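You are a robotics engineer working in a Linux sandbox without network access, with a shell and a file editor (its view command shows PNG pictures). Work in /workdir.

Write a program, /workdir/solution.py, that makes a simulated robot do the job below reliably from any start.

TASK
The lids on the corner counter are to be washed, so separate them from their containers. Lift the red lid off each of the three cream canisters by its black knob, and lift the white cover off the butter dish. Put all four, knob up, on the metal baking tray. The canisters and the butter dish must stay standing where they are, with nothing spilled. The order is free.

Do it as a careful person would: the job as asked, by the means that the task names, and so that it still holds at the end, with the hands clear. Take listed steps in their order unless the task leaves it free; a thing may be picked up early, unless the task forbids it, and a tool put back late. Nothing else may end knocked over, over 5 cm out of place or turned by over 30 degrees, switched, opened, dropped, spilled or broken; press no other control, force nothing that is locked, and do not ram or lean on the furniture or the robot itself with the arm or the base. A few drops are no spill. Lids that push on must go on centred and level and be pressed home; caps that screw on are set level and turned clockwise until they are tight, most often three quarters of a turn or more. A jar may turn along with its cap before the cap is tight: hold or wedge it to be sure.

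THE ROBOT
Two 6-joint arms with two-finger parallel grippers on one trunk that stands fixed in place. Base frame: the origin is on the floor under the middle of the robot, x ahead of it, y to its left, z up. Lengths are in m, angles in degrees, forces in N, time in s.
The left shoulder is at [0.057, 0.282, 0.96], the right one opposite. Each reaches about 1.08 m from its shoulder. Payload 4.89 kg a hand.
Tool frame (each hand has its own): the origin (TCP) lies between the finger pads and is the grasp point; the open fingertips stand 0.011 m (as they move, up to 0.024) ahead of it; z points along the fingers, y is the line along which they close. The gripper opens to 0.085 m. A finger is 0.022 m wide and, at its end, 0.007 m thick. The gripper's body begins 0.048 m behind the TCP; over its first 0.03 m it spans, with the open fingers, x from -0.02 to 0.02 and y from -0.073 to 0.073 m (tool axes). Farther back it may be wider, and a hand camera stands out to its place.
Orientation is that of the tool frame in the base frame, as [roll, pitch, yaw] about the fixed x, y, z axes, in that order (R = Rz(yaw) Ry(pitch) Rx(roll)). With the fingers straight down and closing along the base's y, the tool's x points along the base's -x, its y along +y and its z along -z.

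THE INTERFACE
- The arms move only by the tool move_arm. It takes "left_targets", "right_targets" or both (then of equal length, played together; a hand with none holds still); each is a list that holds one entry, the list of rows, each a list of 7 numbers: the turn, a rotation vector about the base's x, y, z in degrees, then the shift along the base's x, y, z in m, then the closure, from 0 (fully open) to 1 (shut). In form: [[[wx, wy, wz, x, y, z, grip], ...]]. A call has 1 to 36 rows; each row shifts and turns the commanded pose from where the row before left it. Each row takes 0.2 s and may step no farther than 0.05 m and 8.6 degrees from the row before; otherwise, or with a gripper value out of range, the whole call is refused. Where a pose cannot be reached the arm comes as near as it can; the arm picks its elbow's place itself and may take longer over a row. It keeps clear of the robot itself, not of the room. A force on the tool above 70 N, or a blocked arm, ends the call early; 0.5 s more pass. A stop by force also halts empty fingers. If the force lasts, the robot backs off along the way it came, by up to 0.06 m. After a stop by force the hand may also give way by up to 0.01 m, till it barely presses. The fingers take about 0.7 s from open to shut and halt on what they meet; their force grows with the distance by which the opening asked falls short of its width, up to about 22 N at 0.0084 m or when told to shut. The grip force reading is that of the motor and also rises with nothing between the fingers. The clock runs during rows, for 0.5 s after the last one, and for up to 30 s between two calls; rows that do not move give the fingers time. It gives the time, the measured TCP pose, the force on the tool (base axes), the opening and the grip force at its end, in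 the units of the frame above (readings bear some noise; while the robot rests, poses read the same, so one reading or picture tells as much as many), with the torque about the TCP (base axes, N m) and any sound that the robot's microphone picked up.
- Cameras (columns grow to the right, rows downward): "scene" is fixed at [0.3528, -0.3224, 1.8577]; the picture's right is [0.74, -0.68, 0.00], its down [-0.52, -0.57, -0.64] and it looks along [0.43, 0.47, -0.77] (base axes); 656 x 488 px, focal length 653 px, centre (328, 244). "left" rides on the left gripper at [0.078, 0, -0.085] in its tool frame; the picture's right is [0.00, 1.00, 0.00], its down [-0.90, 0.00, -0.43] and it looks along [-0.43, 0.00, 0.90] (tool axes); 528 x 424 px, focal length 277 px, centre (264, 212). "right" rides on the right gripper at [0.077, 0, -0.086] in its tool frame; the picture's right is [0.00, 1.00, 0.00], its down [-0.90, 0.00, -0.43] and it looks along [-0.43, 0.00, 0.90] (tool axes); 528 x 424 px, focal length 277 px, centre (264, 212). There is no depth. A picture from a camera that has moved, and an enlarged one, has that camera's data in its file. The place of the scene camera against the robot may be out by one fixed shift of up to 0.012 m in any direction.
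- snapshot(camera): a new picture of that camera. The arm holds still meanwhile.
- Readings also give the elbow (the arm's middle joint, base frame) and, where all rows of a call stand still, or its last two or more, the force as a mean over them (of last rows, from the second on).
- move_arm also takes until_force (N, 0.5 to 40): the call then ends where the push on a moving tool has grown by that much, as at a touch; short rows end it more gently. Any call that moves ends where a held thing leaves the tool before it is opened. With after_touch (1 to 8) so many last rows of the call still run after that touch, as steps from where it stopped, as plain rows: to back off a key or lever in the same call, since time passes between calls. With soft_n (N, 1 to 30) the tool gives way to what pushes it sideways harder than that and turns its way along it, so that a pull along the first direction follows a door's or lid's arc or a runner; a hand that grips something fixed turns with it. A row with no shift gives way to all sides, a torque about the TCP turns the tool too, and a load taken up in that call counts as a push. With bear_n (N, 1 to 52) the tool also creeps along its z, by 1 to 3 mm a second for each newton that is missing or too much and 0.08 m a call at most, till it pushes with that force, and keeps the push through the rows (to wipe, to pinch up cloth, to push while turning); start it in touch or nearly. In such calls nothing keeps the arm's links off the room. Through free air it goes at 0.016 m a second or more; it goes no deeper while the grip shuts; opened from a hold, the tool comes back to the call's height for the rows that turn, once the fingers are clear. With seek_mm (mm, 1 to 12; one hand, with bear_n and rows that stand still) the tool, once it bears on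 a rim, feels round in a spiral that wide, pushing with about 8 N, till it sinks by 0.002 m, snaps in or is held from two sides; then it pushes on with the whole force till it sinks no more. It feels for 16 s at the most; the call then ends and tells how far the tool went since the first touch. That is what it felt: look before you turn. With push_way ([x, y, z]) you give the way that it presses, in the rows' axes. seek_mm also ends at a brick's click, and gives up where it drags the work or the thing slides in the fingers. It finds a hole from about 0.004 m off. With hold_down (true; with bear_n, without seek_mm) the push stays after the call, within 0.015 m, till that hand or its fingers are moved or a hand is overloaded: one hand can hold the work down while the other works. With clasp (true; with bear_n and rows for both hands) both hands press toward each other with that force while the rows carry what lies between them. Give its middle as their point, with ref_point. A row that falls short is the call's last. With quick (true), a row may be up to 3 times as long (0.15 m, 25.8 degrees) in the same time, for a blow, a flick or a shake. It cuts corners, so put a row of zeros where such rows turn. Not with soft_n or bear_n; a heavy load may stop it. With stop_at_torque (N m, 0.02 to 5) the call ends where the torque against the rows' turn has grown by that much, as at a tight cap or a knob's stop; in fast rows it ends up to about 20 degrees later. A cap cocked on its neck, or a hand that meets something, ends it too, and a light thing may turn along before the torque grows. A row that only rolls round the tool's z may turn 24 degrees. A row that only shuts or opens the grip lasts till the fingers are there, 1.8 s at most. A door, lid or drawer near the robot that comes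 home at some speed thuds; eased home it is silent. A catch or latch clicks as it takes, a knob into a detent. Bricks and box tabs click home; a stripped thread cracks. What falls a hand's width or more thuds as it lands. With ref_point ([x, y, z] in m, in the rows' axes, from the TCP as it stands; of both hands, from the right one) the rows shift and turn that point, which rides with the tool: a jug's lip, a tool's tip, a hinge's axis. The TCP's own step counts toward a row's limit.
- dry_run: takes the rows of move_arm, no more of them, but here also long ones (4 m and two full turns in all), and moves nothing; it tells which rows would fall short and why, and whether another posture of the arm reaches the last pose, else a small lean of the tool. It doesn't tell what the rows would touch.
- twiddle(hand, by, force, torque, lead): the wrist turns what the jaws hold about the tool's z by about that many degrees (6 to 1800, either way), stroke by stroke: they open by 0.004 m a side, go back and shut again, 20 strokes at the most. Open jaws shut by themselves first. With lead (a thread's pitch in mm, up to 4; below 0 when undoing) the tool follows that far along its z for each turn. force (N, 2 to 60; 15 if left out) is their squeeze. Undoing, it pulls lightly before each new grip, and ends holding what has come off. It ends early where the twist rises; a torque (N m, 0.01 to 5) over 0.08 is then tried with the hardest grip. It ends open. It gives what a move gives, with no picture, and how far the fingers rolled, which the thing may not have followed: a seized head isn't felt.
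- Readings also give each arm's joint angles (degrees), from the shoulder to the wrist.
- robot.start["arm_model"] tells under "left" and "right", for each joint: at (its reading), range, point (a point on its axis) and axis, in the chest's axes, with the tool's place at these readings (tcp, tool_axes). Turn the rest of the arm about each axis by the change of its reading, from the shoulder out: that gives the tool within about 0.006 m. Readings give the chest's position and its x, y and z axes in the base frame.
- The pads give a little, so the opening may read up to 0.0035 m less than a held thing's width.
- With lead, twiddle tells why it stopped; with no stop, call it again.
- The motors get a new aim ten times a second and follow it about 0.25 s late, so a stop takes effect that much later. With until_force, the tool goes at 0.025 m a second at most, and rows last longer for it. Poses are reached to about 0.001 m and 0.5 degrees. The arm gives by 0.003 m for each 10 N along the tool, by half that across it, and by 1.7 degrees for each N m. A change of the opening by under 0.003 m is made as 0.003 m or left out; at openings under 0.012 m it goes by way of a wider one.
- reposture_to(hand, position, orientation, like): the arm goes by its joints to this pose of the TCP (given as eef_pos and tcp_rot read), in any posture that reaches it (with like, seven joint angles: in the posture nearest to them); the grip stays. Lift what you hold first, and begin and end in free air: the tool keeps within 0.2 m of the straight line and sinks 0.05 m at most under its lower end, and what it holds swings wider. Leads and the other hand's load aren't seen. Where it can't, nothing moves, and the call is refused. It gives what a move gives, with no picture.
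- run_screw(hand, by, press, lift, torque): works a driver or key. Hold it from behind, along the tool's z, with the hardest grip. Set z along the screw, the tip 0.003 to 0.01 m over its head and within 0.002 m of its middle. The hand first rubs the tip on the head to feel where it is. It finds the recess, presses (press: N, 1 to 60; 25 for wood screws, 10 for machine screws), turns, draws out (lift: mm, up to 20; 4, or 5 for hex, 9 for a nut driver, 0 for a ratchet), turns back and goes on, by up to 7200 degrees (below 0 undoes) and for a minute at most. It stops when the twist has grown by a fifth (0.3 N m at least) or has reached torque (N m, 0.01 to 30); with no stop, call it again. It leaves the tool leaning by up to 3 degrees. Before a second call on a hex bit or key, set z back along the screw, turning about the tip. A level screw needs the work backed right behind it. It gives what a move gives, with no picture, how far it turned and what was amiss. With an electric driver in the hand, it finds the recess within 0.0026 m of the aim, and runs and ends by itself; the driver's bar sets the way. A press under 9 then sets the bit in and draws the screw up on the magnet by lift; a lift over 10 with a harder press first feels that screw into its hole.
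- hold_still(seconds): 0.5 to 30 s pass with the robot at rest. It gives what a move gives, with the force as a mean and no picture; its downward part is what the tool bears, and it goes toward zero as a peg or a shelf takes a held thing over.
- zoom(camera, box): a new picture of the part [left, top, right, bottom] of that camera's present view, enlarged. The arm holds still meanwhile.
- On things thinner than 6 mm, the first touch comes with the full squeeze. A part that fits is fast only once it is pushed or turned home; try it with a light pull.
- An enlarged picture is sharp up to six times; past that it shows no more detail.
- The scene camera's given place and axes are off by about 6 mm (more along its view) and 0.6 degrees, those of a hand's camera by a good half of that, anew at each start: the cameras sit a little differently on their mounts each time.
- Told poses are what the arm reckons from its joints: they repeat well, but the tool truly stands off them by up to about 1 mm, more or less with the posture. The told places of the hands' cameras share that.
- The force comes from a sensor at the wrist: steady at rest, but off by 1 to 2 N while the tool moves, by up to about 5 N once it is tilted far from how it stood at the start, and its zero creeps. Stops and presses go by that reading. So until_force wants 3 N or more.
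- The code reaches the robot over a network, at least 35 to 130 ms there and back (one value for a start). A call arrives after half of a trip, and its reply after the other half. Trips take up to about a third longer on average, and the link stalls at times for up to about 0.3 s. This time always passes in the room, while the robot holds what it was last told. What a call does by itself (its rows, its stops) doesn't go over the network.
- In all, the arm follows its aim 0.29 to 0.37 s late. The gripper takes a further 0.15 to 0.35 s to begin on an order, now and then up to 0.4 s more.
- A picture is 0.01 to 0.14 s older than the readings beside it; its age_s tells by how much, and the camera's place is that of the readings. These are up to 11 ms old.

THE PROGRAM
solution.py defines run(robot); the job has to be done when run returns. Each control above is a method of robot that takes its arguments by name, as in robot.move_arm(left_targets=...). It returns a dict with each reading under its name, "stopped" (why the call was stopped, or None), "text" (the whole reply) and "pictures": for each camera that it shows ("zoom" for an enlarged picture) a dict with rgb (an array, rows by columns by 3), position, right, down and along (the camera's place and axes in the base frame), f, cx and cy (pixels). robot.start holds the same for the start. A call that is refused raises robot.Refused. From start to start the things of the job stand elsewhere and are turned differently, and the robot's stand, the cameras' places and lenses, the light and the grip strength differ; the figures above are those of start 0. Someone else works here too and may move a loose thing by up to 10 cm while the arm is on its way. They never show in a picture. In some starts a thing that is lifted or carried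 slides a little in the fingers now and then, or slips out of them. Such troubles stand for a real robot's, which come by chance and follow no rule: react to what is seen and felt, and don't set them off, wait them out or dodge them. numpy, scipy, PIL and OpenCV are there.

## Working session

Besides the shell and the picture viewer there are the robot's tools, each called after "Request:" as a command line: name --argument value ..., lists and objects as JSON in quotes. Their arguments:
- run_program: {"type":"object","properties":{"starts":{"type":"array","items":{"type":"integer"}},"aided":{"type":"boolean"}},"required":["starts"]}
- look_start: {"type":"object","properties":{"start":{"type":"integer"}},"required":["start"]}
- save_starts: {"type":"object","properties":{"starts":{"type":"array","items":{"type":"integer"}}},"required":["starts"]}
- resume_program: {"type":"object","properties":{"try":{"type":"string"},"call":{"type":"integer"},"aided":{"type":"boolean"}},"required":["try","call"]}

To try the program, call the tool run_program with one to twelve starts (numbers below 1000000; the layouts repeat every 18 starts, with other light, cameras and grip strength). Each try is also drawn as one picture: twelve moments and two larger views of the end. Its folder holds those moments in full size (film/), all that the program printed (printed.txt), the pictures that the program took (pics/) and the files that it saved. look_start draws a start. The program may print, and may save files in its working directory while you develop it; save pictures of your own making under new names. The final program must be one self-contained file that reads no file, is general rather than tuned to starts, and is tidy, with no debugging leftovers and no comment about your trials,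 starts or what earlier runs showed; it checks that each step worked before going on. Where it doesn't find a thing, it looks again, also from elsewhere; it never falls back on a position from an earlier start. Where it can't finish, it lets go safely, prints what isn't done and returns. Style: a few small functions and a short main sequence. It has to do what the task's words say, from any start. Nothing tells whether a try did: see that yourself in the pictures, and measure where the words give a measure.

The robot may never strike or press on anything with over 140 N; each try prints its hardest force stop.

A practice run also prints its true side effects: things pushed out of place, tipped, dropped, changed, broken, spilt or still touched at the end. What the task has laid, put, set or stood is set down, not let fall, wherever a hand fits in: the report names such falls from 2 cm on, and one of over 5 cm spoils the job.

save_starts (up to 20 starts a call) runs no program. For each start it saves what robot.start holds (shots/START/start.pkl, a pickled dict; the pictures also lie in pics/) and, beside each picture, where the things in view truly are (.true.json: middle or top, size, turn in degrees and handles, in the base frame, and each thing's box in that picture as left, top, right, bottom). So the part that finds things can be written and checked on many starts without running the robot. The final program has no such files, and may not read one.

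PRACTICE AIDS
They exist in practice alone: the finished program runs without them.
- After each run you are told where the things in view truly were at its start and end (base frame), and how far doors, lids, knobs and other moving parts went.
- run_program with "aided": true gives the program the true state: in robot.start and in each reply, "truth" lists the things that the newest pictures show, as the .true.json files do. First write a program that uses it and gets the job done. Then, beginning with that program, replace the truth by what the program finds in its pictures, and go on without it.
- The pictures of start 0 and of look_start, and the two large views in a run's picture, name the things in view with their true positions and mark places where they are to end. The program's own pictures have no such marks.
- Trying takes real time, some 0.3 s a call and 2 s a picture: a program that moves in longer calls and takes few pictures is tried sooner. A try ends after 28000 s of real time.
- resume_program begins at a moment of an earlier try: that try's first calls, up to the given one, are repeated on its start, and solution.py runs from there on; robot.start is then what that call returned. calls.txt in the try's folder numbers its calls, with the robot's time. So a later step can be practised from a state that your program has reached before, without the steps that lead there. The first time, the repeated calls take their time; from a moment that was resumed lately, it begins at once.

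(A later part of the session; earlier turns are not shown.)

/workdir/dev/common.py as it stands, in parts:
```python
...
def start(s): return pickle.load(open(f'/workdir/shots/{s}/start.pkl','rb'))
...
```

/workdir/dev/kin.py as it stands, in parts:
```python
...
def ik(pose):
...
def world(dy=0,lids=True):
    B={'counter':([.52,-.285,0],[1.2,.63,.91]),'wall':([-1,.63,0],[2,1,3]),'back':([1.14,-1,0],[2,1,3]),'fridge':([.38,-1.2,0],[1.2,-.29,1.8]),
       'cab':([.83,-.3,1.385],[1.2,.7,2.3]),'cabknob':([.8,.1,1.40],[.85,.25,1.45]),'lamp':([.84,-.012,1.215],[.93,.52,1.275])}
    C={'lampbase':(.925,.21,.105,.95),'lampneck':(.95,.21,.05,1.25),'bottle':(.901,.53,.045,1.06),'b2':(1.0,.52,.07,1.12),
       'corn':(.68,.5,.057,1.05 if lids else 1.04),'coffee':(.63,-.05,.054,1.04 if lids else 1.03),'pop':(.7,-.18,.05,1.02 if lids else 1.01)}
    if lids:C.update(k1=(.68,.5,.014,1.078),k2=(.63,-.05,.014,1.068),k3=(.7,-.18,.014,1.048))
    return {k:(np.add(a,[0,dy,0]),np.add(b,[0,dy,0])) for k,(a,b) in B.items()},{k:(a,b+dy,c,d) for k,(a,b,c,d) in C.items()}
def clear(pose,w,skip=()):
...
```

```bash
cd /workdir; ls runs/004_start2 runs/004_start2/pics | head -70 | tr '\n' ' '; grep -v "^butter\|^survey\|^coffee\|^mid" runs/004_start2/printed.txt | sed "s/'left_elbow.*//; s/left_//g" | cut -c1-360; python3 -c "
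import sys;sys.path.insert(0,'dev')
from common import *
L=pickle.load(open('runs/004_start2/log.pkl','rb'))
ims=[]
for n,r in L:
    for c,p in r['pictures'].items():
        print(n,c,p['rgb'].shape,p['f'],p['cx'],p['cy'],p['position'])
        im=cv2.resize(p['rgb'],(528,424)).copy();cv2.putText(im,n,(5,20),0,.7,(0,255,0),2);ims.append(im)
ims+= [0*ims[0]]*(-len(ims)%4)
Image.fromarray(np.vstack([np.hstack(ims[i:i+4]) for i in range(0,len(ims),4)])).save('dev/a.png')
"
```

```text
runs/004_start2: calls.txt film film.png log.pkl pics printed.txt solution.py  runs/004_start2/pics: 000_left.json 000_left.png 000_right.json 000_right.png 000_scene.json 000_scene.png 002_left.json 002_left.png 004_left.json 004_left.png 007_left.json 007_left.png 008_zoom.json 008_zoom.png 010_left.json 010_left.png 011_zoom.json 011_zoom.png 014_left.json 014_left.png 016_left.json 016_left.png 018_left.json 018_left.png 019_zoom.json 019_zoom.png 021_left.json 021_left.png 022_zoom.json 022_zoom.png 026_left.json 026_left.png 027_zoom.json 027_zoom.png 030_left.json 030_left.png 031_scene.json 031_scene.png 033_left.json 033_left.png 037_left.json 037_left.png go [  0.5    0.2    1.36 180.     0.  ] ik [10.8  6.6 49.3 55.9 90.  10.8] {'stopped': None, 't': 1.7, 'eef_pos': [0.5, 0.1999, 1.3604], 'tcp_rot': [179.9, 0.1, -180.0], 'force': [-0.4, 0.2, -0.3], 'torque': [-0.02, -0.03, -0.01], 'gripper_width': 0.0852, 'finger_force': 0.0, 'joint angles': [10.8, 6.5, 0.0, 49.3, 55.9, 90.1, 10.8], 
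t: 1.7
eef_pos: [0.5, 0.1999, 1.3604]
tcp_rot: [179.9, 0.1, -180.0]
force: [-0.4, 0.2, -0.3]
torque: [-0.02, -0.03, -0.01]
gripper_width: 0.0852
finger_force: 0.0
joint angles: [10.8, 6.5, 0.0, 49.3, 55.9, 90.1, 10.8]
elbow: [0.1061, 0.4041, 1.3821]
right_eef_pos: [0.3703, -0.1166, 1.2818]
right_tcp_rot: [180.0, 0.0, -180.0]
right_force: [0.0, 0.2, -0.1]
right_torque: [-0.03, 0.0, -0.01]
right_gripper_width: 0.0852
right_finger_force: 0.2
right_joint angles: [26.4, 22.1, 0.0, 42.2, 244.3, -90.0, -153.6]
right_elbow: [0.1998, -0.3429, 1.3541]
left joints allow a turn about the tool's z of: [180.0, -160.0]
chest position: [-0.0001, -0.0002, 0.9599]
chest axes: [[1.0, 0.0, 0.0], [0.0, 1.0, 0.0], [0.0, 0.0, 1.0]]
go [5.80e-01 1.70e-01 1.36e+00 1.80e+02 0.00e+00] ik [12.2 21.6 29.3 50.9 90.  12.2] {'stopped': None, 't': 3.1, 'eef_pos': [0.5796, 0.1699, 1.3599], 'tcp_rot': [179.9, -0.1, -180.0], 'force': [-1.0, -0.1, -0.5], 'torque': [-0.01, -0.11, -0.01], 'gripper_width': 0.0852, 'finger_force': 0.2, 'joint angles': [12.3, 21.6, 0.0, 29.3, 50.9, 90.0, 12.2], 
go [ 6.30e-01 -5.00e-02  1.17e+00  1.80e+02  0.00e+00] ik [29.1 36.  38.  74.  90.  29.1] {'stopped': None, 't': 5.5, 'eef_pos': [0.6299, -0.0501, 1.1701], 'tcp_rot': [179.9, -0.1, -180.0], 'force': [-0.1, 0.2, 0.0], 'torque': [-0.03, 0.02, -0.01], 'gripper_width': 0.0852, 'finger_force': 0.0, 'joint angles': [29.1, 36.1, 0.0, 37.7, 73.7, 90.1, 29.1], 
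go [ 6.30e-01 -5.00e-02  1.17e+00  2.70e+02  0.00e+00] ik [ 29.1  36.   38.   74.   90.  119.1] {'stopped': None, 't': 8.8, 'eef_pos': [0.6297, -0.05, 1.1703], 'tcp_rot': [179.9, 0.0, -90.1], 'force': [0.1, 0.0, -0.1], 'torque': [-0.01, 0.03, 0.02], 'gripper_width': 0.0852, 'finger_force': 0.2, 'joint angles': [29.1, 36.1, 0.0, 37.8, 73.7, 89.9, 119.0], 
go [6.60e-01 1.20e-01 1.15e+00 3.15e+02 3.00e+01] ik [  8.7   8.6  90.6 124.2  72.8 147.6] {'stopped': None, 't': 11.1, 'eef_pos': [0.6601, 0.1211, 1.1505], 'tcp_rot': [179.7, -30.0, -44.6], 'force': [-0.5, -2.2, 0.8], 'torque': [0.27, -0.04, 0.11], 'gripper_width': 0.0852, 'finger_force': 0.0, 'joint angles': [8.6, 8.5, 0.0, 90.6, 124.1, 72.6, 147.8], 
go [ 8.50e-01 -1.00e-02  1.08e+00  3.15e+02  5.50e+01] ik [ 13.2  39.7  72.1 162.3  64.4 160.4] {'stopped': None, 't': 13.4, 'eef_pos': [0.8494, -0.0101, 1.0799], 'tcp_rot': [-179.9, -54.9, -45.1], 'force': [-1.4, -3.6, 1.3], 'torque': [0.3, 0.01, 0.36], 'gripper_width': 0.0852, 'finger_force': 0.1, 'joint angles': [13.2, 39.6, 0.0, 72.2, 162.2, 64.5, 160.3]
go [ 8.950e-01 -5.400e-02  1.035e+00  3.150e+02  5.500e+01] ik [ 15.7  50.6  59.5 161.2  66.3 162.1] {'stopped': None, 't': 14.6, 'eef_pos': [0.8946, -0.0537, 1.0354], 'tcp_rot': [-179.8, -54.9, -45.1], 'force': [-1.4, -3.7, 1.9], 'torque': [0.35, 0.05, 0.38], 'gripper_width': 0.0852, 'finger_force': 0.1, 'joint angles': [15.6, 50.4, 0.0, 59.6, 161.2, 66.4, 
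go [ 9.41e-01 -1.00e-01  9.90e-01  3.15e+02  5.50e+01] ik [ 17.9  63.6  41.1 156.4  68.1 163.6] {'stopped': None, 't': 15.8, 'eef_pos': [0.94, -0.0998, 0.9921], 'tcp_rot': [-179.9, -54.9, -45.1], 'force': [-2.2, -2.2, 5.6], 'torque': [0.22, 0.11, 0.3], 'gripper_width': 0.0516, 'finger_force': 0.3, 'joint angles': [17.9, 63.2, 0.0, 41.4, 156.3, 68.1, 163.5], 
go [ 9.41e-01 -1.00e-01  9.90e-01  3.15e+02  5.50e+01] ik [ 17.9  63.6  41.1 156.4  68.1 163.6] {'stopped': None, 't': 18.2, 'eef_pos': [0.9399, -0.0997, 0.9936], 'tcp_rot': [179.9, -55.4, -45.1], 'force': [-2.4, -3.7, 8.5], 'mean force': [-1.58, -3.28, 7.71], 'torque': [0.36, -0.01, 0.38], 'gripper_width': 0.0232, 'finger_force': 39.8, 'joint angles': [17.8
t: 19.8
eef_pos: [0.94, -0.0996, 0.9936]
tcp_rot: [-180.0, -55.4, -45.1]
force: [-2.3, -3.4, 8.9]
mean force: [-1.72, -3.53, 8.7]
torque: [0.21, 0.2, 0.17]
gripper_width: 0.0232
finger_force: 39.5
joint angles: [17.8, 63.2, 0.0, 41.5, 156.9, 67.8, 163.7]
elbow: [0.4191, 0.2971, 1.1521]
right_eef_pos: [0.37, -0.1166, 1.2819]
right_tcp_rot: [180.0, 0.0, -180.0]
right_force: [0.2, -0.2, -0.1]
right_mean force: [0.14, -0.21, -0.06]
right_torque: [0.03, 0.03, 0.0]
right_gripper_width: 0.0852
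right_finger_force: 0.1
right_joint angles: [26.4, 22.1, 0.0, 42.2, 244.3, -90.0, -153.6]
right_elbow: [0.1998, -0.3429, 1.3541]
chest position: [-0.0003, -0.0002, 0.9599]
chest axes: [[1.0, 0.0, 0.0002], [0.0, 1.0, 0.0], [-0.0002, 0.0, 1.0]]
go [ 9.41e-01 -1.00e-01  1.06e+00  3.15e+02  5.50e+01] ik [ 17.9  60.7  36.2 148.8  68.1 163.6] {'stopped': None, 't': 21.6, 'eef_pos': [0.9399, -0.0998, 1.0598], 'tcp_rot': [179.9, -55.0, -45.0], 'force': [-1.1, -3.5, -1.1], 'torque': [0.3, 0.03, 0.31], 'gripper_width': 0.0232, 'finger_force': 39.5, 'joint angles': [17.9, 60.5, 0.0, 36.7, 149.0, 68.0, 163.6
t: 23.2
eef_pos: [0.9401, -0.0997, 1.0602]
tcp_rot: [179.9, -55.0, -45.0]
force: [-0.8, -3.5, -1.2]
mean force: [-0.72, -3.4, -1.2]
torque: [0.29, 0.04, 0.29]
gripper_width: 0.0232
finger_force: 39.5
joint angles: [17.9, 60.5, 0.0, 36.6, 148.9, 68.0, 163.6]
elbow: [0.41, 0.2998, 1.169]
right_eef_pos: [0.3704, -0.1166, 1.2818]
right_tcp_rot: [180.0, 0.0, -180.0]
right_force: [0.0, 0.0, 0.0]
right_mean force: [0.21, -0.28, 0.01]
right_torque: [0.01, 0.02, -0.01]
right_gripper_width: 0.0852
right_finger_force: 0.0
right_joint angles: [26.4, 22.1, 0.0, 42.2, 244.3, -90.0, -153.6]
right_elbow: [0.1998, -0.3429, 1.3541]
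chest position: [0.0, -0.0002, 0.9599]
chest axes: [[1.0, 0.0, -0.0001], [0.0, 1.0, 0.0], [0.0001, 0.0, 1.0]]
go [7.30e-01 1.40e-01 1.06e+00 3.15e+02 5.50e+01] ik [  0.6  20.  106.3 171.9  55.1 150.7] {'stopped': None, 't': 25.6, 'eef_pos': [0.729, 0.1399, 1.0595], 'tcp_rot': [179.9, -55.1, -45.0], 'force': [-1.3, -4.0, -0.9], 'torque': [0.35, 0.02, 0.38], 'gripper_width': 0.0232, 'finger_force': 39.8, 'joint angles': [0.6, 20.0, 0.0, 106.4, 172.0, 54.9, 150.7], 
go [7.30e-01 1.40e-01 1.00e+00 3.15e+02 5.50e+01] ik [  0.6  25.5 109.3 180.4  55.1 150.7] {'stopped': None, 't': 27.2, 'eef_pos': [0.7296, 0.14, 1.0], 'tcp_rot': [179.9, -55.1, -45.0], 'force': [-1.5, -3.8, -0.4], 'torque': [0.37, 0.07, 0.38], 'gripper_width': 0.0232, 'finger_force': 39.6, 'joint angles': [0.6, 25.5, 0.0, 109.3, 180.4, 54.9, 150.7], 
go [7.30e-01 1.40e-01 9.70e-01 3.15e+02 5.50e+01] ik [  0.6  28.7 110.3 184.5  55.1 150.7] {'stopped': "stopped in row 3 (left hand): the force on the tool changed by as much as was asked; the commanded pose now lies on the row's line, as far along as the tool got", 't': 28.4, 'eef_pos': [0.7291, 0.1403, 0.9972], 'tcp_rot': [179.6, -55.2, -44.7], 'force': [-
survey left (424, 528, 3) 276.7 264.0 212.0 [0.422  0.2004 1.447 ]
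survey2 left (424, 528, 3) 276.7 264.0 212.0 [0.5022 0.1706 1.4463]
coffee left (424, 528, 3) 276.7 264.0 212.0 [ 0.5521 -0.0497  1.257 ]
coffeez zoom (424, 528, 3) 730.4 264.0 164.5 [ 0.5521 -0.0496  1.2571]
coffee2 left (424, 528, 3) 276.7 264.0 212.0 [ 0.6289 -0.1264  1.2569]
coffee2z zoom (424, 528, 3) 730.4 264.0 164.5 [ 0.6289 -0.1264  1.2569]
mid left (424, 528, 3) 276.7 264.0 212.0 [0.6761 0.1054 1.264 ]
butter left (424, 528, 3) 276.7 264.0 212.0 [0.8298 0.0091 1.1929]
butter2 left (424, 528, 3) 276.7 264.0 212.0 [ 0.8752 -0.0347  1.1481]
butter2z zoom (424, 528, 3) 730.4 264.0 164.5 [ 0.8752 -0.0346  1.1479]
butter3 left (424, 528, 3) 276.7 264.0 212.0 [ 0.9203 -0.0805  1.1048]
butter3z zoom (424, 528, 3) 730.4 264.0 32.5 [ 0.9203 -0.0805  1.1047]
butter4 left (424, 528, 3) 276.7 264.0 212.0 [ 0.9198 -0.0797  1.1063]
butter4z zoom (424, 528, 3) 730.4 264.0 32.5 [ 0.9198 -0.0797  1.1063]
butter5 left (424, 528, 3) 276.7 264.0 212.0 [ 0.9206 -0.0804  1.1732]
scene scene (488, 656, 3) 542.0 328.0 244.0 [0.4274 0.2799 1.9783]
butter6 left (424, 528, 3) 276.7 264.0 212.0 [0.7092 0.1593 1.1726]
butter7 left (424, 528, 3) 276.7 264.0 212.0 [0.7096 0.1604 1.1101]
```

View /workdir/dev/a.png

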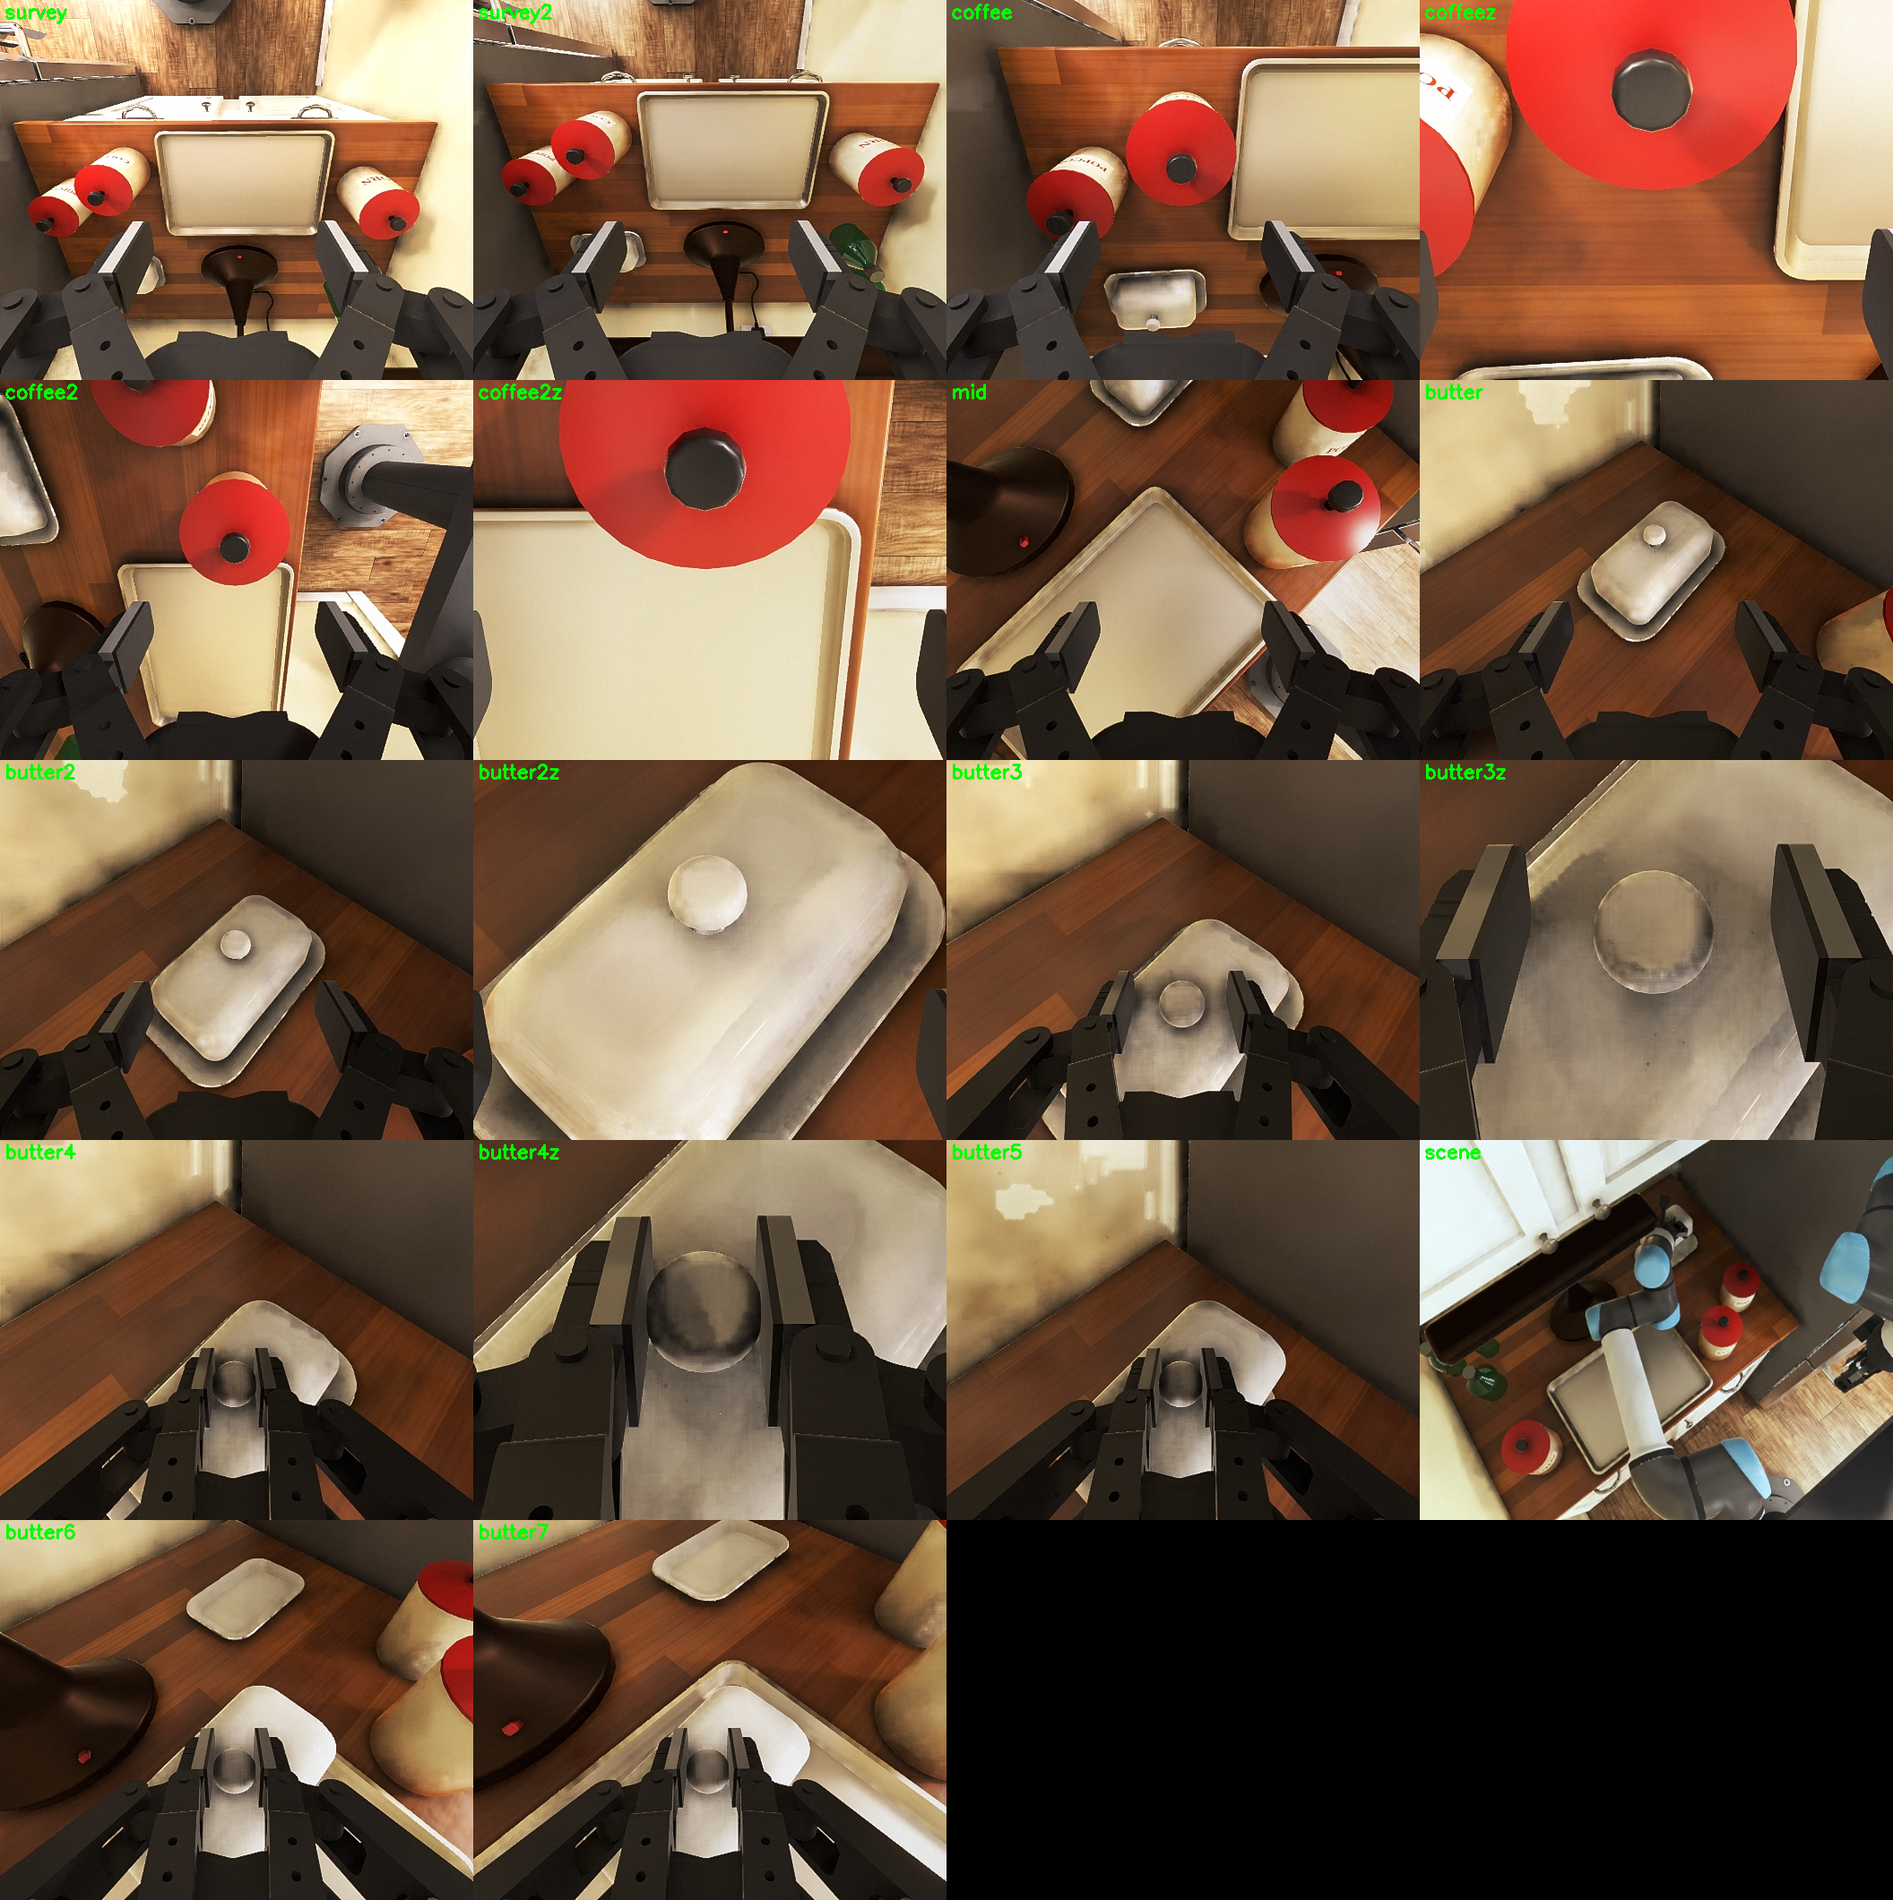

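```bash
cd /workdir; cat > dev/motion.py <<'E'
from dataclasses import dataclass

import cv2
import numpy as np
from scipy.optimize import least_squares
from scipy.spatial.transform import Rotation

UP = np.array([0.0, 0.0, 1.0])
COUNTER_Z = 0.91
TRAY_HALF, TRAY_RIM, TRAY_FLOOR = np.array([0.195, 0.135]), COUNTER_Z + 0.018, COUNTER_Z + 0.003
ARM_BASE = np.array([0.06, 0.42, 0.96])
UPPER_ARM, FOREARM, WRIST_SIDE, WRIST_LINK, TOOL_LENGTH = 0.425, 0.392, 0.134, 0.1, 0.242
AMPLE, LEAST = 0.04, 0.004


class Trouble(Exception):
    pass


def dot(a, b):
    return (a * b).sum(-1)


def spin(degrees):
    c, s = np.cos(np.radians(degrees)), np.sin(np.radians(degrees))
    return np.array([[c, -s], [s, c]])


def tool_axes(pose):
    heading, tilt = np.radians(pose[..., 3]), np.radians(pose[..., 4:5])
    ahead = np.stack([np.cos(heading), np.sin(heading), 0 * heading], -1)
    x = ahead * np.cos(tilt) + UP * np.sin(tilt)
    z = ahead * np.sin(tilt) - UP * np.cos(tilt)
    return x, np.cross(z, x), z


def arm_balls(poses, load):
    x, y, z = tool_axes(poses)
    tcp = poses[..., :3]
    wrist = tcp - TOOL_LENGTH * z
    d = wrist - ARM_BASE
    pan = np.arctan2(d[..., 1], d[..., 0]) + np.arcsin(np.minimum(WRIST_SIDE / np.hypot(d[..., 0], d[..., 1]), 1))
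    out = np.stack([np.cos(pan), np.sin(pan), 0 * pan], -1)
    side = np.cross(UP, out)
    link = np.cross(z, side)
    link /= np.linalg.norm(link, axis=-1, keepdims=True) + 1e-9
    knee = wrist - WRIST_LINK * link
    a, b = dot(knee - ARM_BASE, out), (knee - ARM_BASE)[..., 2]
    span = np.hypot(a, b)
    lean = np.arctan2(a, b) - np.arccos(np.clip((span**2 + UPPER_ARM**2 - FOREARM**2) / (2 * span * UPPER_ARM), -1, 1))
    elbow = ARM_BASE + UPPER_ARM * (out * np.sin(lean)[..., None] + UP * np.cos(lean)[..., None])
    roll = np.degrees(np.abs(np.arctan2(dot(y, link), -dot(x, link))))
    slack = np.minimum.reduce([1.5 * (UPPER_ARM + FOREARM - span), span - 0.25, 0.006 * (171 - roll), 0.3 * (0.9 - np.abs(dot(z, side)))])

    def tool(u, v, w):
        return tcp + u * x + v * y + w * z

    links = [(elbow - 0.147 * side, elbow - 0.027 * side, 0.058, 3), (elbow, knee + 0.127 * side, 0.04, 9),
             (knee + 0.147 * side, knee, 0.042, 5), (knee - 0.02 * link, wrist, 0.042, 4),
             (wrist - 0.02 * z, wrist + 0.14 * z, 0.042, 5),
             (tool(0, -0.045, -0.065), tool(0, 0.045, -0.065), 0.025, 3),
             (tool(0.045, 0, -0.11), tool(0.085, 0, -0.095), 0.028, 2),
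             (tool(-0.04, -0.015, -0.11), tool(-0.04, 0.015, -0.11), 0.025, 2)]
    if load is not None:
        ahead = np.cross(UP, y)
        links += [(tool(0, v, -0.02), tool(0, v, 0.01), 0.016, 2) for v in (-0.036, 0.036)]
        links += [(tcp + u * ahead - v * y + w * UP,) * 2 + (r, 1) for u, v, w, r in load]
    balls = [(p + s * (q - p), r) for p, q, r, n in links for s in np.linspace(0, 1, n)]
    return np.stack([c for c, _ in balls], -2), np.array([r for _, r in balls]), slack


def block(xy, half, top, yaw=0.0, bottom=0.0, rounding=0.0):
    return [*xy, np.cos(np.radians(yaw)), np.sin(np.radians(yaw)), *np.subtract(half, rounding), rounding, bottom, top]


def post(xy, radius, top, bottom=0.0):
    return block(xy, (radius, radius), top, bottom=bottom, rounding=radius)


def outside(a, b):
    return np.hypot(np.maximum(a, 0), np.maximum(b, 0)) + np.minimum(np.maximum(a, b), 0)


def clearance(poses, blocks, load=None):
    centres, radii, slack = arm_balls(poses, load)
    px, py, pz = np.moveaxis(centres.astype(np.float32), -1, 0)
    gap = np.inf
    for cx, cy, c, s, hx, hy, rounding, bottom, top in np.float32(blocks):
        flat = outside(np.abs((px - cx) * c + (py - cy) * s) - hx, np.abs((py - cy) * c - (px - cx) * s) - hy)
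        gap = np.minimum(gap, outside(flat - rounding, np.maximum(bottom - pz, pz - top)))
    return np.minimum((gap - radii).min(-1), slack)


def stride(a, b):
    d = b - a
    return np.maximum(np.linalg.norm(d[..., :3], axis=-1), 0.005 * np.linalg.norm(d[..., 3:], axis=-1))


def plan_path(start, goal, blocks, load):
    rng = np.random.default_rng(0)
    steps = np.linspace(0, 1, max(6, int(stride(start, goal) / 0.05)))[:, None]
    best = np.linspace(start, goal, 4)
    spread = np.array([[0], [1], [1], [0]]) * [0.06, 0.06, 0.06, 15, 8] * [1, 1, 1, *[1, load is None or not len(load)]]
    for scale in (0, 1.5, 1, 1, 0.5, 0.5, 0.25, 0.25):
        paths = best + scale * spread * rng.normal(size=(60 if scale else 1, 4, 5))
        paths[0] = best
        legs = stride(paths[:, :-1], paths[:, 1:])
        gaps = clearance(paths[:, :-1, None] + np.diff(paths, axis=1)[:, :, None] * steps, blocks, load)
        cost = dot(legs, 1 + 30 * ((np.maximum(AMPLE - gaps, 0) / AMPLE) ** 3).mean(-1)) + 0.3 * dot(legs, legs)
        best, gaps = paths[cost.argmin()], gaps[cost.argmin()]
        if not scale and gaps.min() > AMPLE:
            break
    if gaps.min() < min(LEAST, gaps[0, 0] - 0.002, gaps[-1, -1] - 0.002):
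        raise Trouble("no clear way for the arm")
    return best[1:]


def furniture(corner, yaw):
    def at(x, y):
        return corner + spin(yaw) @ (x, y)

    def box(x0, x1, y0, y1, bottom, top):
        return block(at((x0 + x1) / 2, (y0 + y1) / 2), ((x1 - x0) / 2, (y1 - y0) / 2), top, yaw, bottom)

    return [box(0, 0.7, -0.5, 0.5, 0, TRAY_RIM), box(-1.5, 1, 0.457, 1, 0, 3), box(0.62, 1, -1, 1, 0, 3),
            box(-0.14, 1, -1.5, -0.46, 0, 3), box(0.28, 1, -0.5, 0.5, 1.385, 3),
            box(0.32, 0.42, -0.185, 0.35, 1.21, 1.28), post(at(0.405, 0.04), 0.105, 0.96),
            post(at(0.43, 0.04), 0.055, 1.25), box(0.335, 0.62, 0.26, 0.46, 0, 1.12)]
E
cat dev/motion.py - > solution.py <<'E'

import pickle
LOG=[]
class Hand:
    def __init__(s, robot):
        s.robot=robot; s.grip=0.0; s.read(robot.start); s.aim=s.pose.copy(); s.last={}
    def read(s,r):
        s.r=r
        R=Rotation.from_euler('xyz',r['left_tcp_rot'],degrees=True).as_matrix()
        h=np.degrees(np.arctan2(-R[0,1],R[1,1]))+180
        s.pose=np.array([*r['left_eef_pos'],h%360,np.degrees(np.arctan2(R[2,0],-R[2,2]))])
    def move(s,path,step=0.04,grip=None,**kw):
        if grip is not None: s.grip=grip
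        P=[s.aim]
        for b in path:
            n=int(stride(P[-1],b)/step)+1
            P+=list(np.linspace(P[-1],b,n+1)[1:])
        P=np.array(P);R=Rotation.from_matrix(np.stack(tool_axes(P),-1))
        rows=np.c_[(R[1:]*R[:-1].inv()).as_rotvec(degrees=True),np.diff(P[:,:3],axis=0),np.full(len(P)-1,s.grip)]
        for i in range(0,len(rows),36):
            r=s.robot.move_arm(left_targets=[rows[i:i+36].tolist()],**kw);s.read(r)
            s.note(r)
            print(f"  t={r['t']} aim={P[-1].round(3)} err={(s.pose-P[-1]).round(4)} F={r['left_force']} w={r['left_gripper_width']} stop={r['stopped']}",[k+str(r[k]) for k in r if 'sound' in k or 'heard' in k])
            if r['stopped']:
                s.aim=s.pose.copy();return r['stopped']
        s.aim=P[-1]
    def note(s,r):
        for t in r.get('truth',[]):
            if 'lid' in t['name'] or 'tray' in t['name'] or 'canister' in t['name'] or 'lamp'==t['name'][-4:] or 'dish' in t['name']:
                o=s.last.get(t['name'])
                if o and t['name']!=getattr(s,'held',None) and np.linalg.norm(np.subtract(o['centre'],t['centre']))>0.004: print('  MOVED',t['name'],o['centre'],t['centre'],o['yaw'],t['yaw'],t['tilt'],'t',r['t'],'hand',s.pose.round(2))
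                s.last[t['name']]=t
    def look(s,name,cam='left'):
        r=s.robot.snapshot(camera=cam);s.note(r);LOG.append((name,dict(r['pictures'][cam]),dict(s.last),s.pose.copy(),r['left_gripper_width']));return r
def run(robot):
    np.set_printoptions(suppress=True)
    try: main(robot)
    except Trouble as e: print('TROUBLE',e)
    pickle.dump(LOG,open('log.pkl','wb'))
def main(robot):
    H=Hand(robot);H.note(robot.start)
    T=H.last
    dy=T['left fridge door']['centre'][1]+.504 if 'left fridge door' in T else [t for t in robot.start['truth'] if 'fridge' in t['name']][0]['centre'][1]+.504
    room=furniture(np.array([.52,.1725+dy]),0)+[post(robot.start['right_eef_pos'][:2],.1,3,robot.start['right_eef_pos'][2]-.03)]
    def blocks(skip=None):
        B=list(room)
        for n,t in T.items():
            if n==skip: continue
            if 'canister' in n: B.append(post(t['centre'][:2],t['size'][0]/2,t['foot_top_z'][1]))
            elif n=='butter dish lid': B+=[block(t['centre'][:2],(.075,.043),t['foot_top_z'][1]-.018,t['yaw']),post(t['centre'][:2],.013,t['foot_top_z'][1])]
            elif 'lid' in n: B+=[post(t['centre'][:2],t['size'][0]/2,t['foot_top_z'][1]-.028),post(t['centre'][:2],.013,t['foot_top_z'][1])]
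        return B
    def go(goal,load=(),skip=None,**kw):
        return H.move(plan_path(H.aim,np.array(goal,float),blocks(skip),load),**kw)
    def survey():
        go([.53,.17+dy,1.36,180,0],grip=0);H.look('survey');H.look('scene','scene')
    survey()
    slots={'butter dish lid':(.058,-.075),'corn lid':(.045,.105),'popcorn lid':(-.055,.02),'coffee lid':(-.052,-.108)}
    for name in ['corn lid','coffee lid','popcorn lid','butter dish lid']:
      for attempt in range(3):
        print('==',name,attempt)
        cover='butter' in name
        def grasp_for(t,keep=None):
            O=np.array([[0,0,0,h,tl] for h in range(15,360,15) for tl in range(0,66,5)],float) if keep is None else np.array([[0,0,0,*keep]])
            x,_,z=tool_axes(O);tl=np.radians(O[:,4:5])
            b=np.clip(((.011 if cover else .018)-.010*np.sin(tl))/np.cos(tl),.007,.018)
            O[:,:3]=np.array(t['handles'][0])+.001*x-(.0235-b)*z
            hov=O.copy();hov[:,:3]+=-.05*z+.04*UP
            g=np.minimum(clearance(O,blocks(name)),clearance(hov,blocks(name)))
            i=(np.minimum(g,AMPLE)-1e-4*abs(O[:,4]-20)-1e-5*abs(O[:,3]-H.aim[3])).argmax()
            print('  grasp',O[i].round(3),round(g[i],3))
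            if g[i]<LEAST: raise Trouble('unreachable')
            return O[i],hov[i]
        for k in range(3):
            t=T[name];G,hov=grasp_for(t)
            go(hov,grip=0);H.look('hover '+name)
            if np.linalg.norm(np.subtract(t['centre'],T[name]['centre']))<.004: break
        t=T[name]
        H.move([G+[0,0,.025,0,0]],step=.02,grip=.35);H.look('near '+name)
        H.move([G],step=.01);H.look('at '+name)
        if np.linalg.norm(np.subtract(t['centre'],T[name]['centre']))>.01:
            H.move([hov],step=.02);continue
        H.move([G],grip=1);H.held=name
        st=H.move([G+[0,0,.04,0,0]],step=.01);H.look('lifted '+name)
        below=G[2]-t['foot_top_z'][0]
        off=G[:2]-t['centre'][:2]
        if cover: ring=[(*(spin(t['yaw']-G[3])@(u,v)),.022-below,.022) for u in (-.055,0,.055) for v in (-.022,.022)]
        else: ring=[(*(spin(a)@(t['size'][0]/2-.008,0)),.008-below,.008) for a in range(0,360,30)]
        if not st:
          for k in range(3):
            tr=T['baking tray'];ty=(tr['yaw']+180)%180-90
            xy=np.array(tr['centre'][:2])+spin(ty)@slots[name]
            hs=np.arange(15,360,15.) if not cover else np.array([(G[3]+ty+90-t['yaw']+j*180)%360 for j in (0,1)])
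            O=np.array([[*(xy+spin(h-G[3])@off),TRAY_FLOOR+below,h,G[4]] for h in hs])
            g=np.minimum(clearance(O,blocks(name)),clearance(O+[0,0,.08,0,0],blocks(name)))
            i=(np.minimum(g,AMPLE)-2e-5*abs(O[:,3]-G[3])).argmax();D=O[i];print('  put',D.round(3),round(g[i],3))
            st=go(D+[0,0,.08,0,0],load=ring,skip=name);H.look('over '+name)
            if st or np.linalg.norm(np.subtract(tr['centre'],T['baking tray']['centre']))<.004: break
        if not st:
            st=H.move([D+[0,0,.012,0,0]],step=.02);H.look('low '+name)
        if not st:
            H.move([D-[0,0,.01,0,0]],step=.002,until_force=3)
        else: print('  LOST',H.r['text'][-400:],robot.hold_still(seconds=1)['left_gripper_width'])
        H.move([H.aim],grip=.35)
        H.move([H.aim+[0,0,.05,0,0]],step=.02);H.look('after '+name);H.held=None
        print('  now',T[name])
        if not st: break
        survey();print('  now',T[name])
        if T[name]['tilt']>30 or T[name]['centre'][2]<.8: break
    survey()
E
python3 - <<'E'
import sys,time;sys.path.insert(0,'dev')
from motion import *
import kin
P=np.array([[.941,-.1,.99,315,55],[.68,.5,1.07,60,30],[.5,.2,1.3,180,0]])
print(clearance(P,furniture(np.array([.52,.1725]),0)),kin.clear(P,kin.world())[1:])
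c,r,s=arm_balls(P,[(0.1,0.05,0,0.01)]);print(c[:,-1]-P[:,:3],s,kin.ik(P)[2]['E'],c[:,3])
t=time.time();print(plan_path(P[1],P[0]+[0,0,.05,0,0],furniture(np.array([.52,.1725]),0)+[post((.63,-.05),.054,1.07)],()),time.time()-t)
print(tool_axes(np.array([0,0,0,90,0.])))
E
```

```text
[0.04421782 0.06646198 0.17216017] (array([0.05182601, 0.28460816, 0.12555121]), array([0.048332  , 0.0282863 , 0.17953711]), ['w3/lamp', 'knuckle/k1', 'fore/wall'])
[[ 0.10606602 -0.03535534  0.        ]
 [ 0.00669873  0.11160254  0.        ]
 [-0.1        -0.05        0.        ]] [0.04421782 0.15732123 0.18832682] [[0.42216517 0.30314889 1.14922792]
 [0.14004881 0.43600445 1.37708638]
 [0.07400036 0.41733985 1.38476101]] [[0.42216517 0.30314889 1.14922792]
 [0.14004881 0.43600445 1.37708638]
 [0.07400036 0.41733985 1.38476101]]
[[ 5.20704724e-01  2.50716421e-01  1.07224826e+00  2.00672666e+02
   3.82929197e+01]
 [ 6.37954853e-01  1.04124777e-01  9.82835343e-01  2.41131350e+02
   5.14474901e+01]
 [ 9.41000000e-01 -1.00000000e-01  1.04000000e+00  3.15000000e+02
   5.50000000e+01]] 0.3908219337463379
(array([6.123234e-17, 1.000000e+00, 0.000000e+00]), array([ 1.000000e+00, -6.123234e-17,  0.000000e+00]), array([ 0.,  0., -1.]))
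```

```bash
cd /workdir; python3 - <<'E'
for f in ('dev/motion.py','solution.py'):
    s=open(f).read()
    s=s.replace("""        gaps = clearance(paths[:, :-1, None] + np.diff(paths, axis=1)[:, :, None] * steps, blocks, load)
        cost = dot(legs, 1 + 30 * ((np.maximum(AMPLE - gaps, 0) / AMPLE) ** 3).mean(-1)) + 0.3 * dot(legs, legs)
""","""        poses = paths[:, :-1, None] + np.diff(paths, axis=1)[:, :, None] * steps
        gaps = clearance(poses, blocks, load)
        low = np.maximum(COUNTER_Z + 0.23 - poses[..., 2], 0) * (not len(load))
        cost = dot(legs, (1 + 30 * (np.maximum(AMPLE - gaps, 0) / AMPLE) ** 3 + 30 * low).mean(-1)) + 0.3 * dot(legs, legs)
""").replace("if not scale and gaps.min() > AMPLE:","if not scale and gaps.min() > AMPLE and not low.any():")
    open(f,'w').write(s)
E
```

```text
(no output)
```

Request:
run_program --starts '[0,1,2]' --aided true

```text
start 0: the program crashed; ended at 2 s after 2 calls; force stops 0; side effects: none; picture: runs/005_start0/film.png
truly, at the start (base frame, m): corn lid middle [0.68, 0.5, 1.056], turned 90.0 degrees; baking tray middle [0.625, 0.231, 0.919], turned -91.0 degrees; butter dish lid middle [0.941, -0.1, 0.954], turned -86.0 degrees; coffee lid middle [0.63, -0.05, 1.046], turned 90.0 degrees; popcorn lid middle [0.7, -0.18, 1.026], turned 90.0 degrees; corn canister middle [0.68, 0.5, 0.975], turned -90.0 degrees; left fridge door middle [0.413, -0.504, 1.27], turned to 0.0 degrees (shut 0.0, open 110.0); coffee canister middle [0.63, -0.05, 0.97], turned -90.0 degrees; desk lamp middle [0.925, 0.255, 1.091], turned -90.0 degrees
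truly, at the end (base frame, m): corn lid middle [0.68, 0.5, 1.056], turned 90.0 degrees; baking tray middle [0.625, 0.231, 0.919], turned -91.0 degrees; butter dish lid middle [0.941, -0.1, 0.954], turned -86.0 degrees; coffee lid middle [0.63, -0.05, 1.046], turned 90.0 degrees; popcorn lid middle [0.7, -0.18, 1.026], turned 90.0 degrees; left fridge door middle [0.413, -0.504, 1.27], turned to 0.0 degrees (shut 0.0, open 110.0)
truly, parts that move: left fridge door turns from 0 (shut) to 110 (open) degrees: 0 at the start, 0 to 0 on the way, 0 at the end
  t=1.9 aim=[  0.53   0.17   1.36 180.     0.  ] err=[-0.0007  0.0001 -0.0002 -0.1002  0.1   ] F=[-0.1, 0.0, -0.2] w=0.0851 stop=None []
Traceback (most recent call last):
  File "solution.py", line 167, in run
    try: main(robot)
         ~~~~^^^^^^^
  File "solution.py", line 187, in main
    survey()
    ~~~~~~^^
  File "solution.py", line 186, in survey
    go([.53,.17+dy,1.36,180,0],grip=0);H.look('survey');H.look('scene','scene')
                                       ~~~~~~^^^^^^^^^^
  File "solution.py", line 164, in look
    r=s.robot.snapshot(camera=cam);s.note(r);LOG.append((name,dict(r['pictures'][cam]),dict(s.last),s.pose.copy(),r['left_gripper_width']));return r
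                                                                                                                  ~^^^^^^^^^^^^^^^^^^^^^^
KeyError: 'left_gripper_width'

start 1: the program crashed; ended at 2 s after 2 calls; force stops 0; side effects: none; picture: runs/005_start1/film.png
truly, at the start (base frame, m): corn lid middle [0.68, 0.45, 1.056], turned 90.0 degrees; baking tray middle [0.675, 0.17, 0.919], turned -90.0 degrees; butter dish lid middle [0.941, -0.15, 0.954], turned -86.0 degrees; coffee lid middle [0.63, -0.1, 1.046], turned 90.0 degrees; popcorn lid middle [0.7, -0.23, 1.026], turned 90.0 degrees; coffee canister middle [0.63, -0.1, 0.97], turned -90.0 degrees; left fridge door middle [0.413, -0.554, 1.27], turned to 0.0 degrees (shut 0.0, open 110.0); corn canister middle [0.68, 0.45, 0.975], turned -90.0 degrees
truly, at the end (base frame, m): corn lid middle [0.68, 0.45, 1.056], turned 90.0 degrees; baking tray middle [0.675, 0.17, 0.919], turned -90.0 degrees; butter dish lid middle [0.941, -0.15, 0.954], turned -86.0 degrees; coffee lid middle [0.63, -0.1, 1.046], turned 90.0 degrees; popcorn lid middle [0.7, -0.23, 1.026], turned 90.0 degrees; coffee canister middle [0.63, -0.1, 0.97], turned -90.0 degrees; left fridge door middle [0.413, -0.554, 1.27], turned to 0.0 degrees (shut 0.0, open 110.0)
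truly, parts that move: left fridge door turns from 0 (shut) to 110 (open) degrees: 0 at the start, 0 to 0 on the way, 0 at the end
  t=1.9 aim=[  0.53   0.12   1.36 180.     0.  ] err=[-0.0004 -0.0006  0.0003  0.     -0.1   ] F=[-0.6, -0.3, 0.1] w=0.0852 stop=None []
Traceback (most recent call last):
  File "solution.py", line 167, in run
    try: main(robot)
         ~~~~^^^^^^^
  File "solution.py", line 187, in main
    survey()
    ~~~~~~^^
  File "solution.py", line 186, in survey
    go([.53,.17+dy,1.36,180,0],grip=0);H.look('survey');H.look('scene','scene')
                                       ~~~~~~^^^^^^^^^^
  File "solution.py", line 164, in look
    r=s.robot.snapshot(camera=cam);s.note(r);LOG.append((name,dict(r['pictures'][cam]),dict(s.last),s.pose.copy(),r['left_gripper_width']));return r
                                                                                                                  ~^^^^^^^^^^^^^^^^^^^^^^
KeyError: 'left_gripper_width'

start 2: the program crashed; ended at 2 s after 2 calls; force stops 0; side effects: none; picture: runs/005_start2/film.png
truly, at the start (base frame, m): corn lid middle [0.68, 0.5, 1.056], turned 90.0 degrees; baking tray middle [0.675, 0.22, 0.919], turned -90.0 degrees; butter dish lid middle [0.941, -0.1, 0.954], turned -86.0 degrees; coffee lid middle [0.63, -0.05, 1.046], turned 90.0 degrees; popcorn lid middle [0.7, -0.18, 1.026], turned 90.0 degrees; corn canister middle [0.68, 0.5, 0.975], turned -90.0 degrees; desk lamp middle [0.925, 0.255, 1.091], turned -90.0 degrees; left fridge door middle [0.413, -0.504, 1.27], turned to 0.0 degrees (shut 0.0, open 110.0); desk lamp switch middle [0.865, 0.21, 0.948], turned to -0.0 degrees (shut 0.0, open 50.0); coffee canister middle [0.63,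 -0.05, 0.97], turned -90.0 degrees
truly, at the end (base frame, m): corn lid middle [0.68, 0.5, 1.056], turned 90.0 degrees; baking tray middle [0.675, 0.22, 0.919], turned -90.0 degrees; butter dish lid middle [0.941, -0.1, 0.954], turned -86.0 degrees; coffee lid middle [0.63, -0.05, 1.046], turned 90.0 degrees; popcorn lid middle [0.7, -0.18, 1.026], turned 90.0 degrees; left fridge door middle [0.413, -0.504, 1.27], turned to 0.0 degrees (shut 0.0, open 110.0); coffee canister middle [0.63, -0.05, 0.97], turned -90.0 degrees
truly, parts that move: left fridge door turns from 0 (shut) to 110 (open) degrees: 0 at the start, 0 to 0 on the way, 0 at the end; desk lamp switch turns from 0 (shut) to 50 (open) degrees: -0 at the start, -0 to -0 on the way, -0 at the end
  t=1.9 aim=[  0.53   0.17   1.36 180.     0.  ] err=[-0.0007 -0.0003 -0.0004  0.      0.    ] F=[-0.7, 0.2, -0.6] w=0.0852 stop=None []
Traceback (most recent call last):
  File "solution.py", line 167, in run
    try: main(robot)
         ~~~~^^^^^^^
  File "solution.py", line 187, in main
    survey()
    ~~~~~~^^
  File "solution.py", line 186, in survey
    go([.53,.17+dy,1.36,180,0],grip=0);H.look('survey');H.look('scene','scene')
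                                       ~~~~~~^^^^^^^^^^
  File "solution.py", line 164, in look
    r=s.robot.snapshot(camera=cam);s.note(r);LOG.append((name,dict(r['pictures'][cam]),dict(s.last),s.pose.copy(),r['left_gripper_width']));return r
                                                                                                                  ~^^^^^^^^^^^^^^^^^^^^^^
KeyError: 'left_gripper_width'
```

```bash
cd /workdir; sed -i "s/s.pose.copy(),r\['left_gripper_width'\]/s.pose.copy(),s.r['left_gripper_width']/" solution.py
```

```text
(no output)
```

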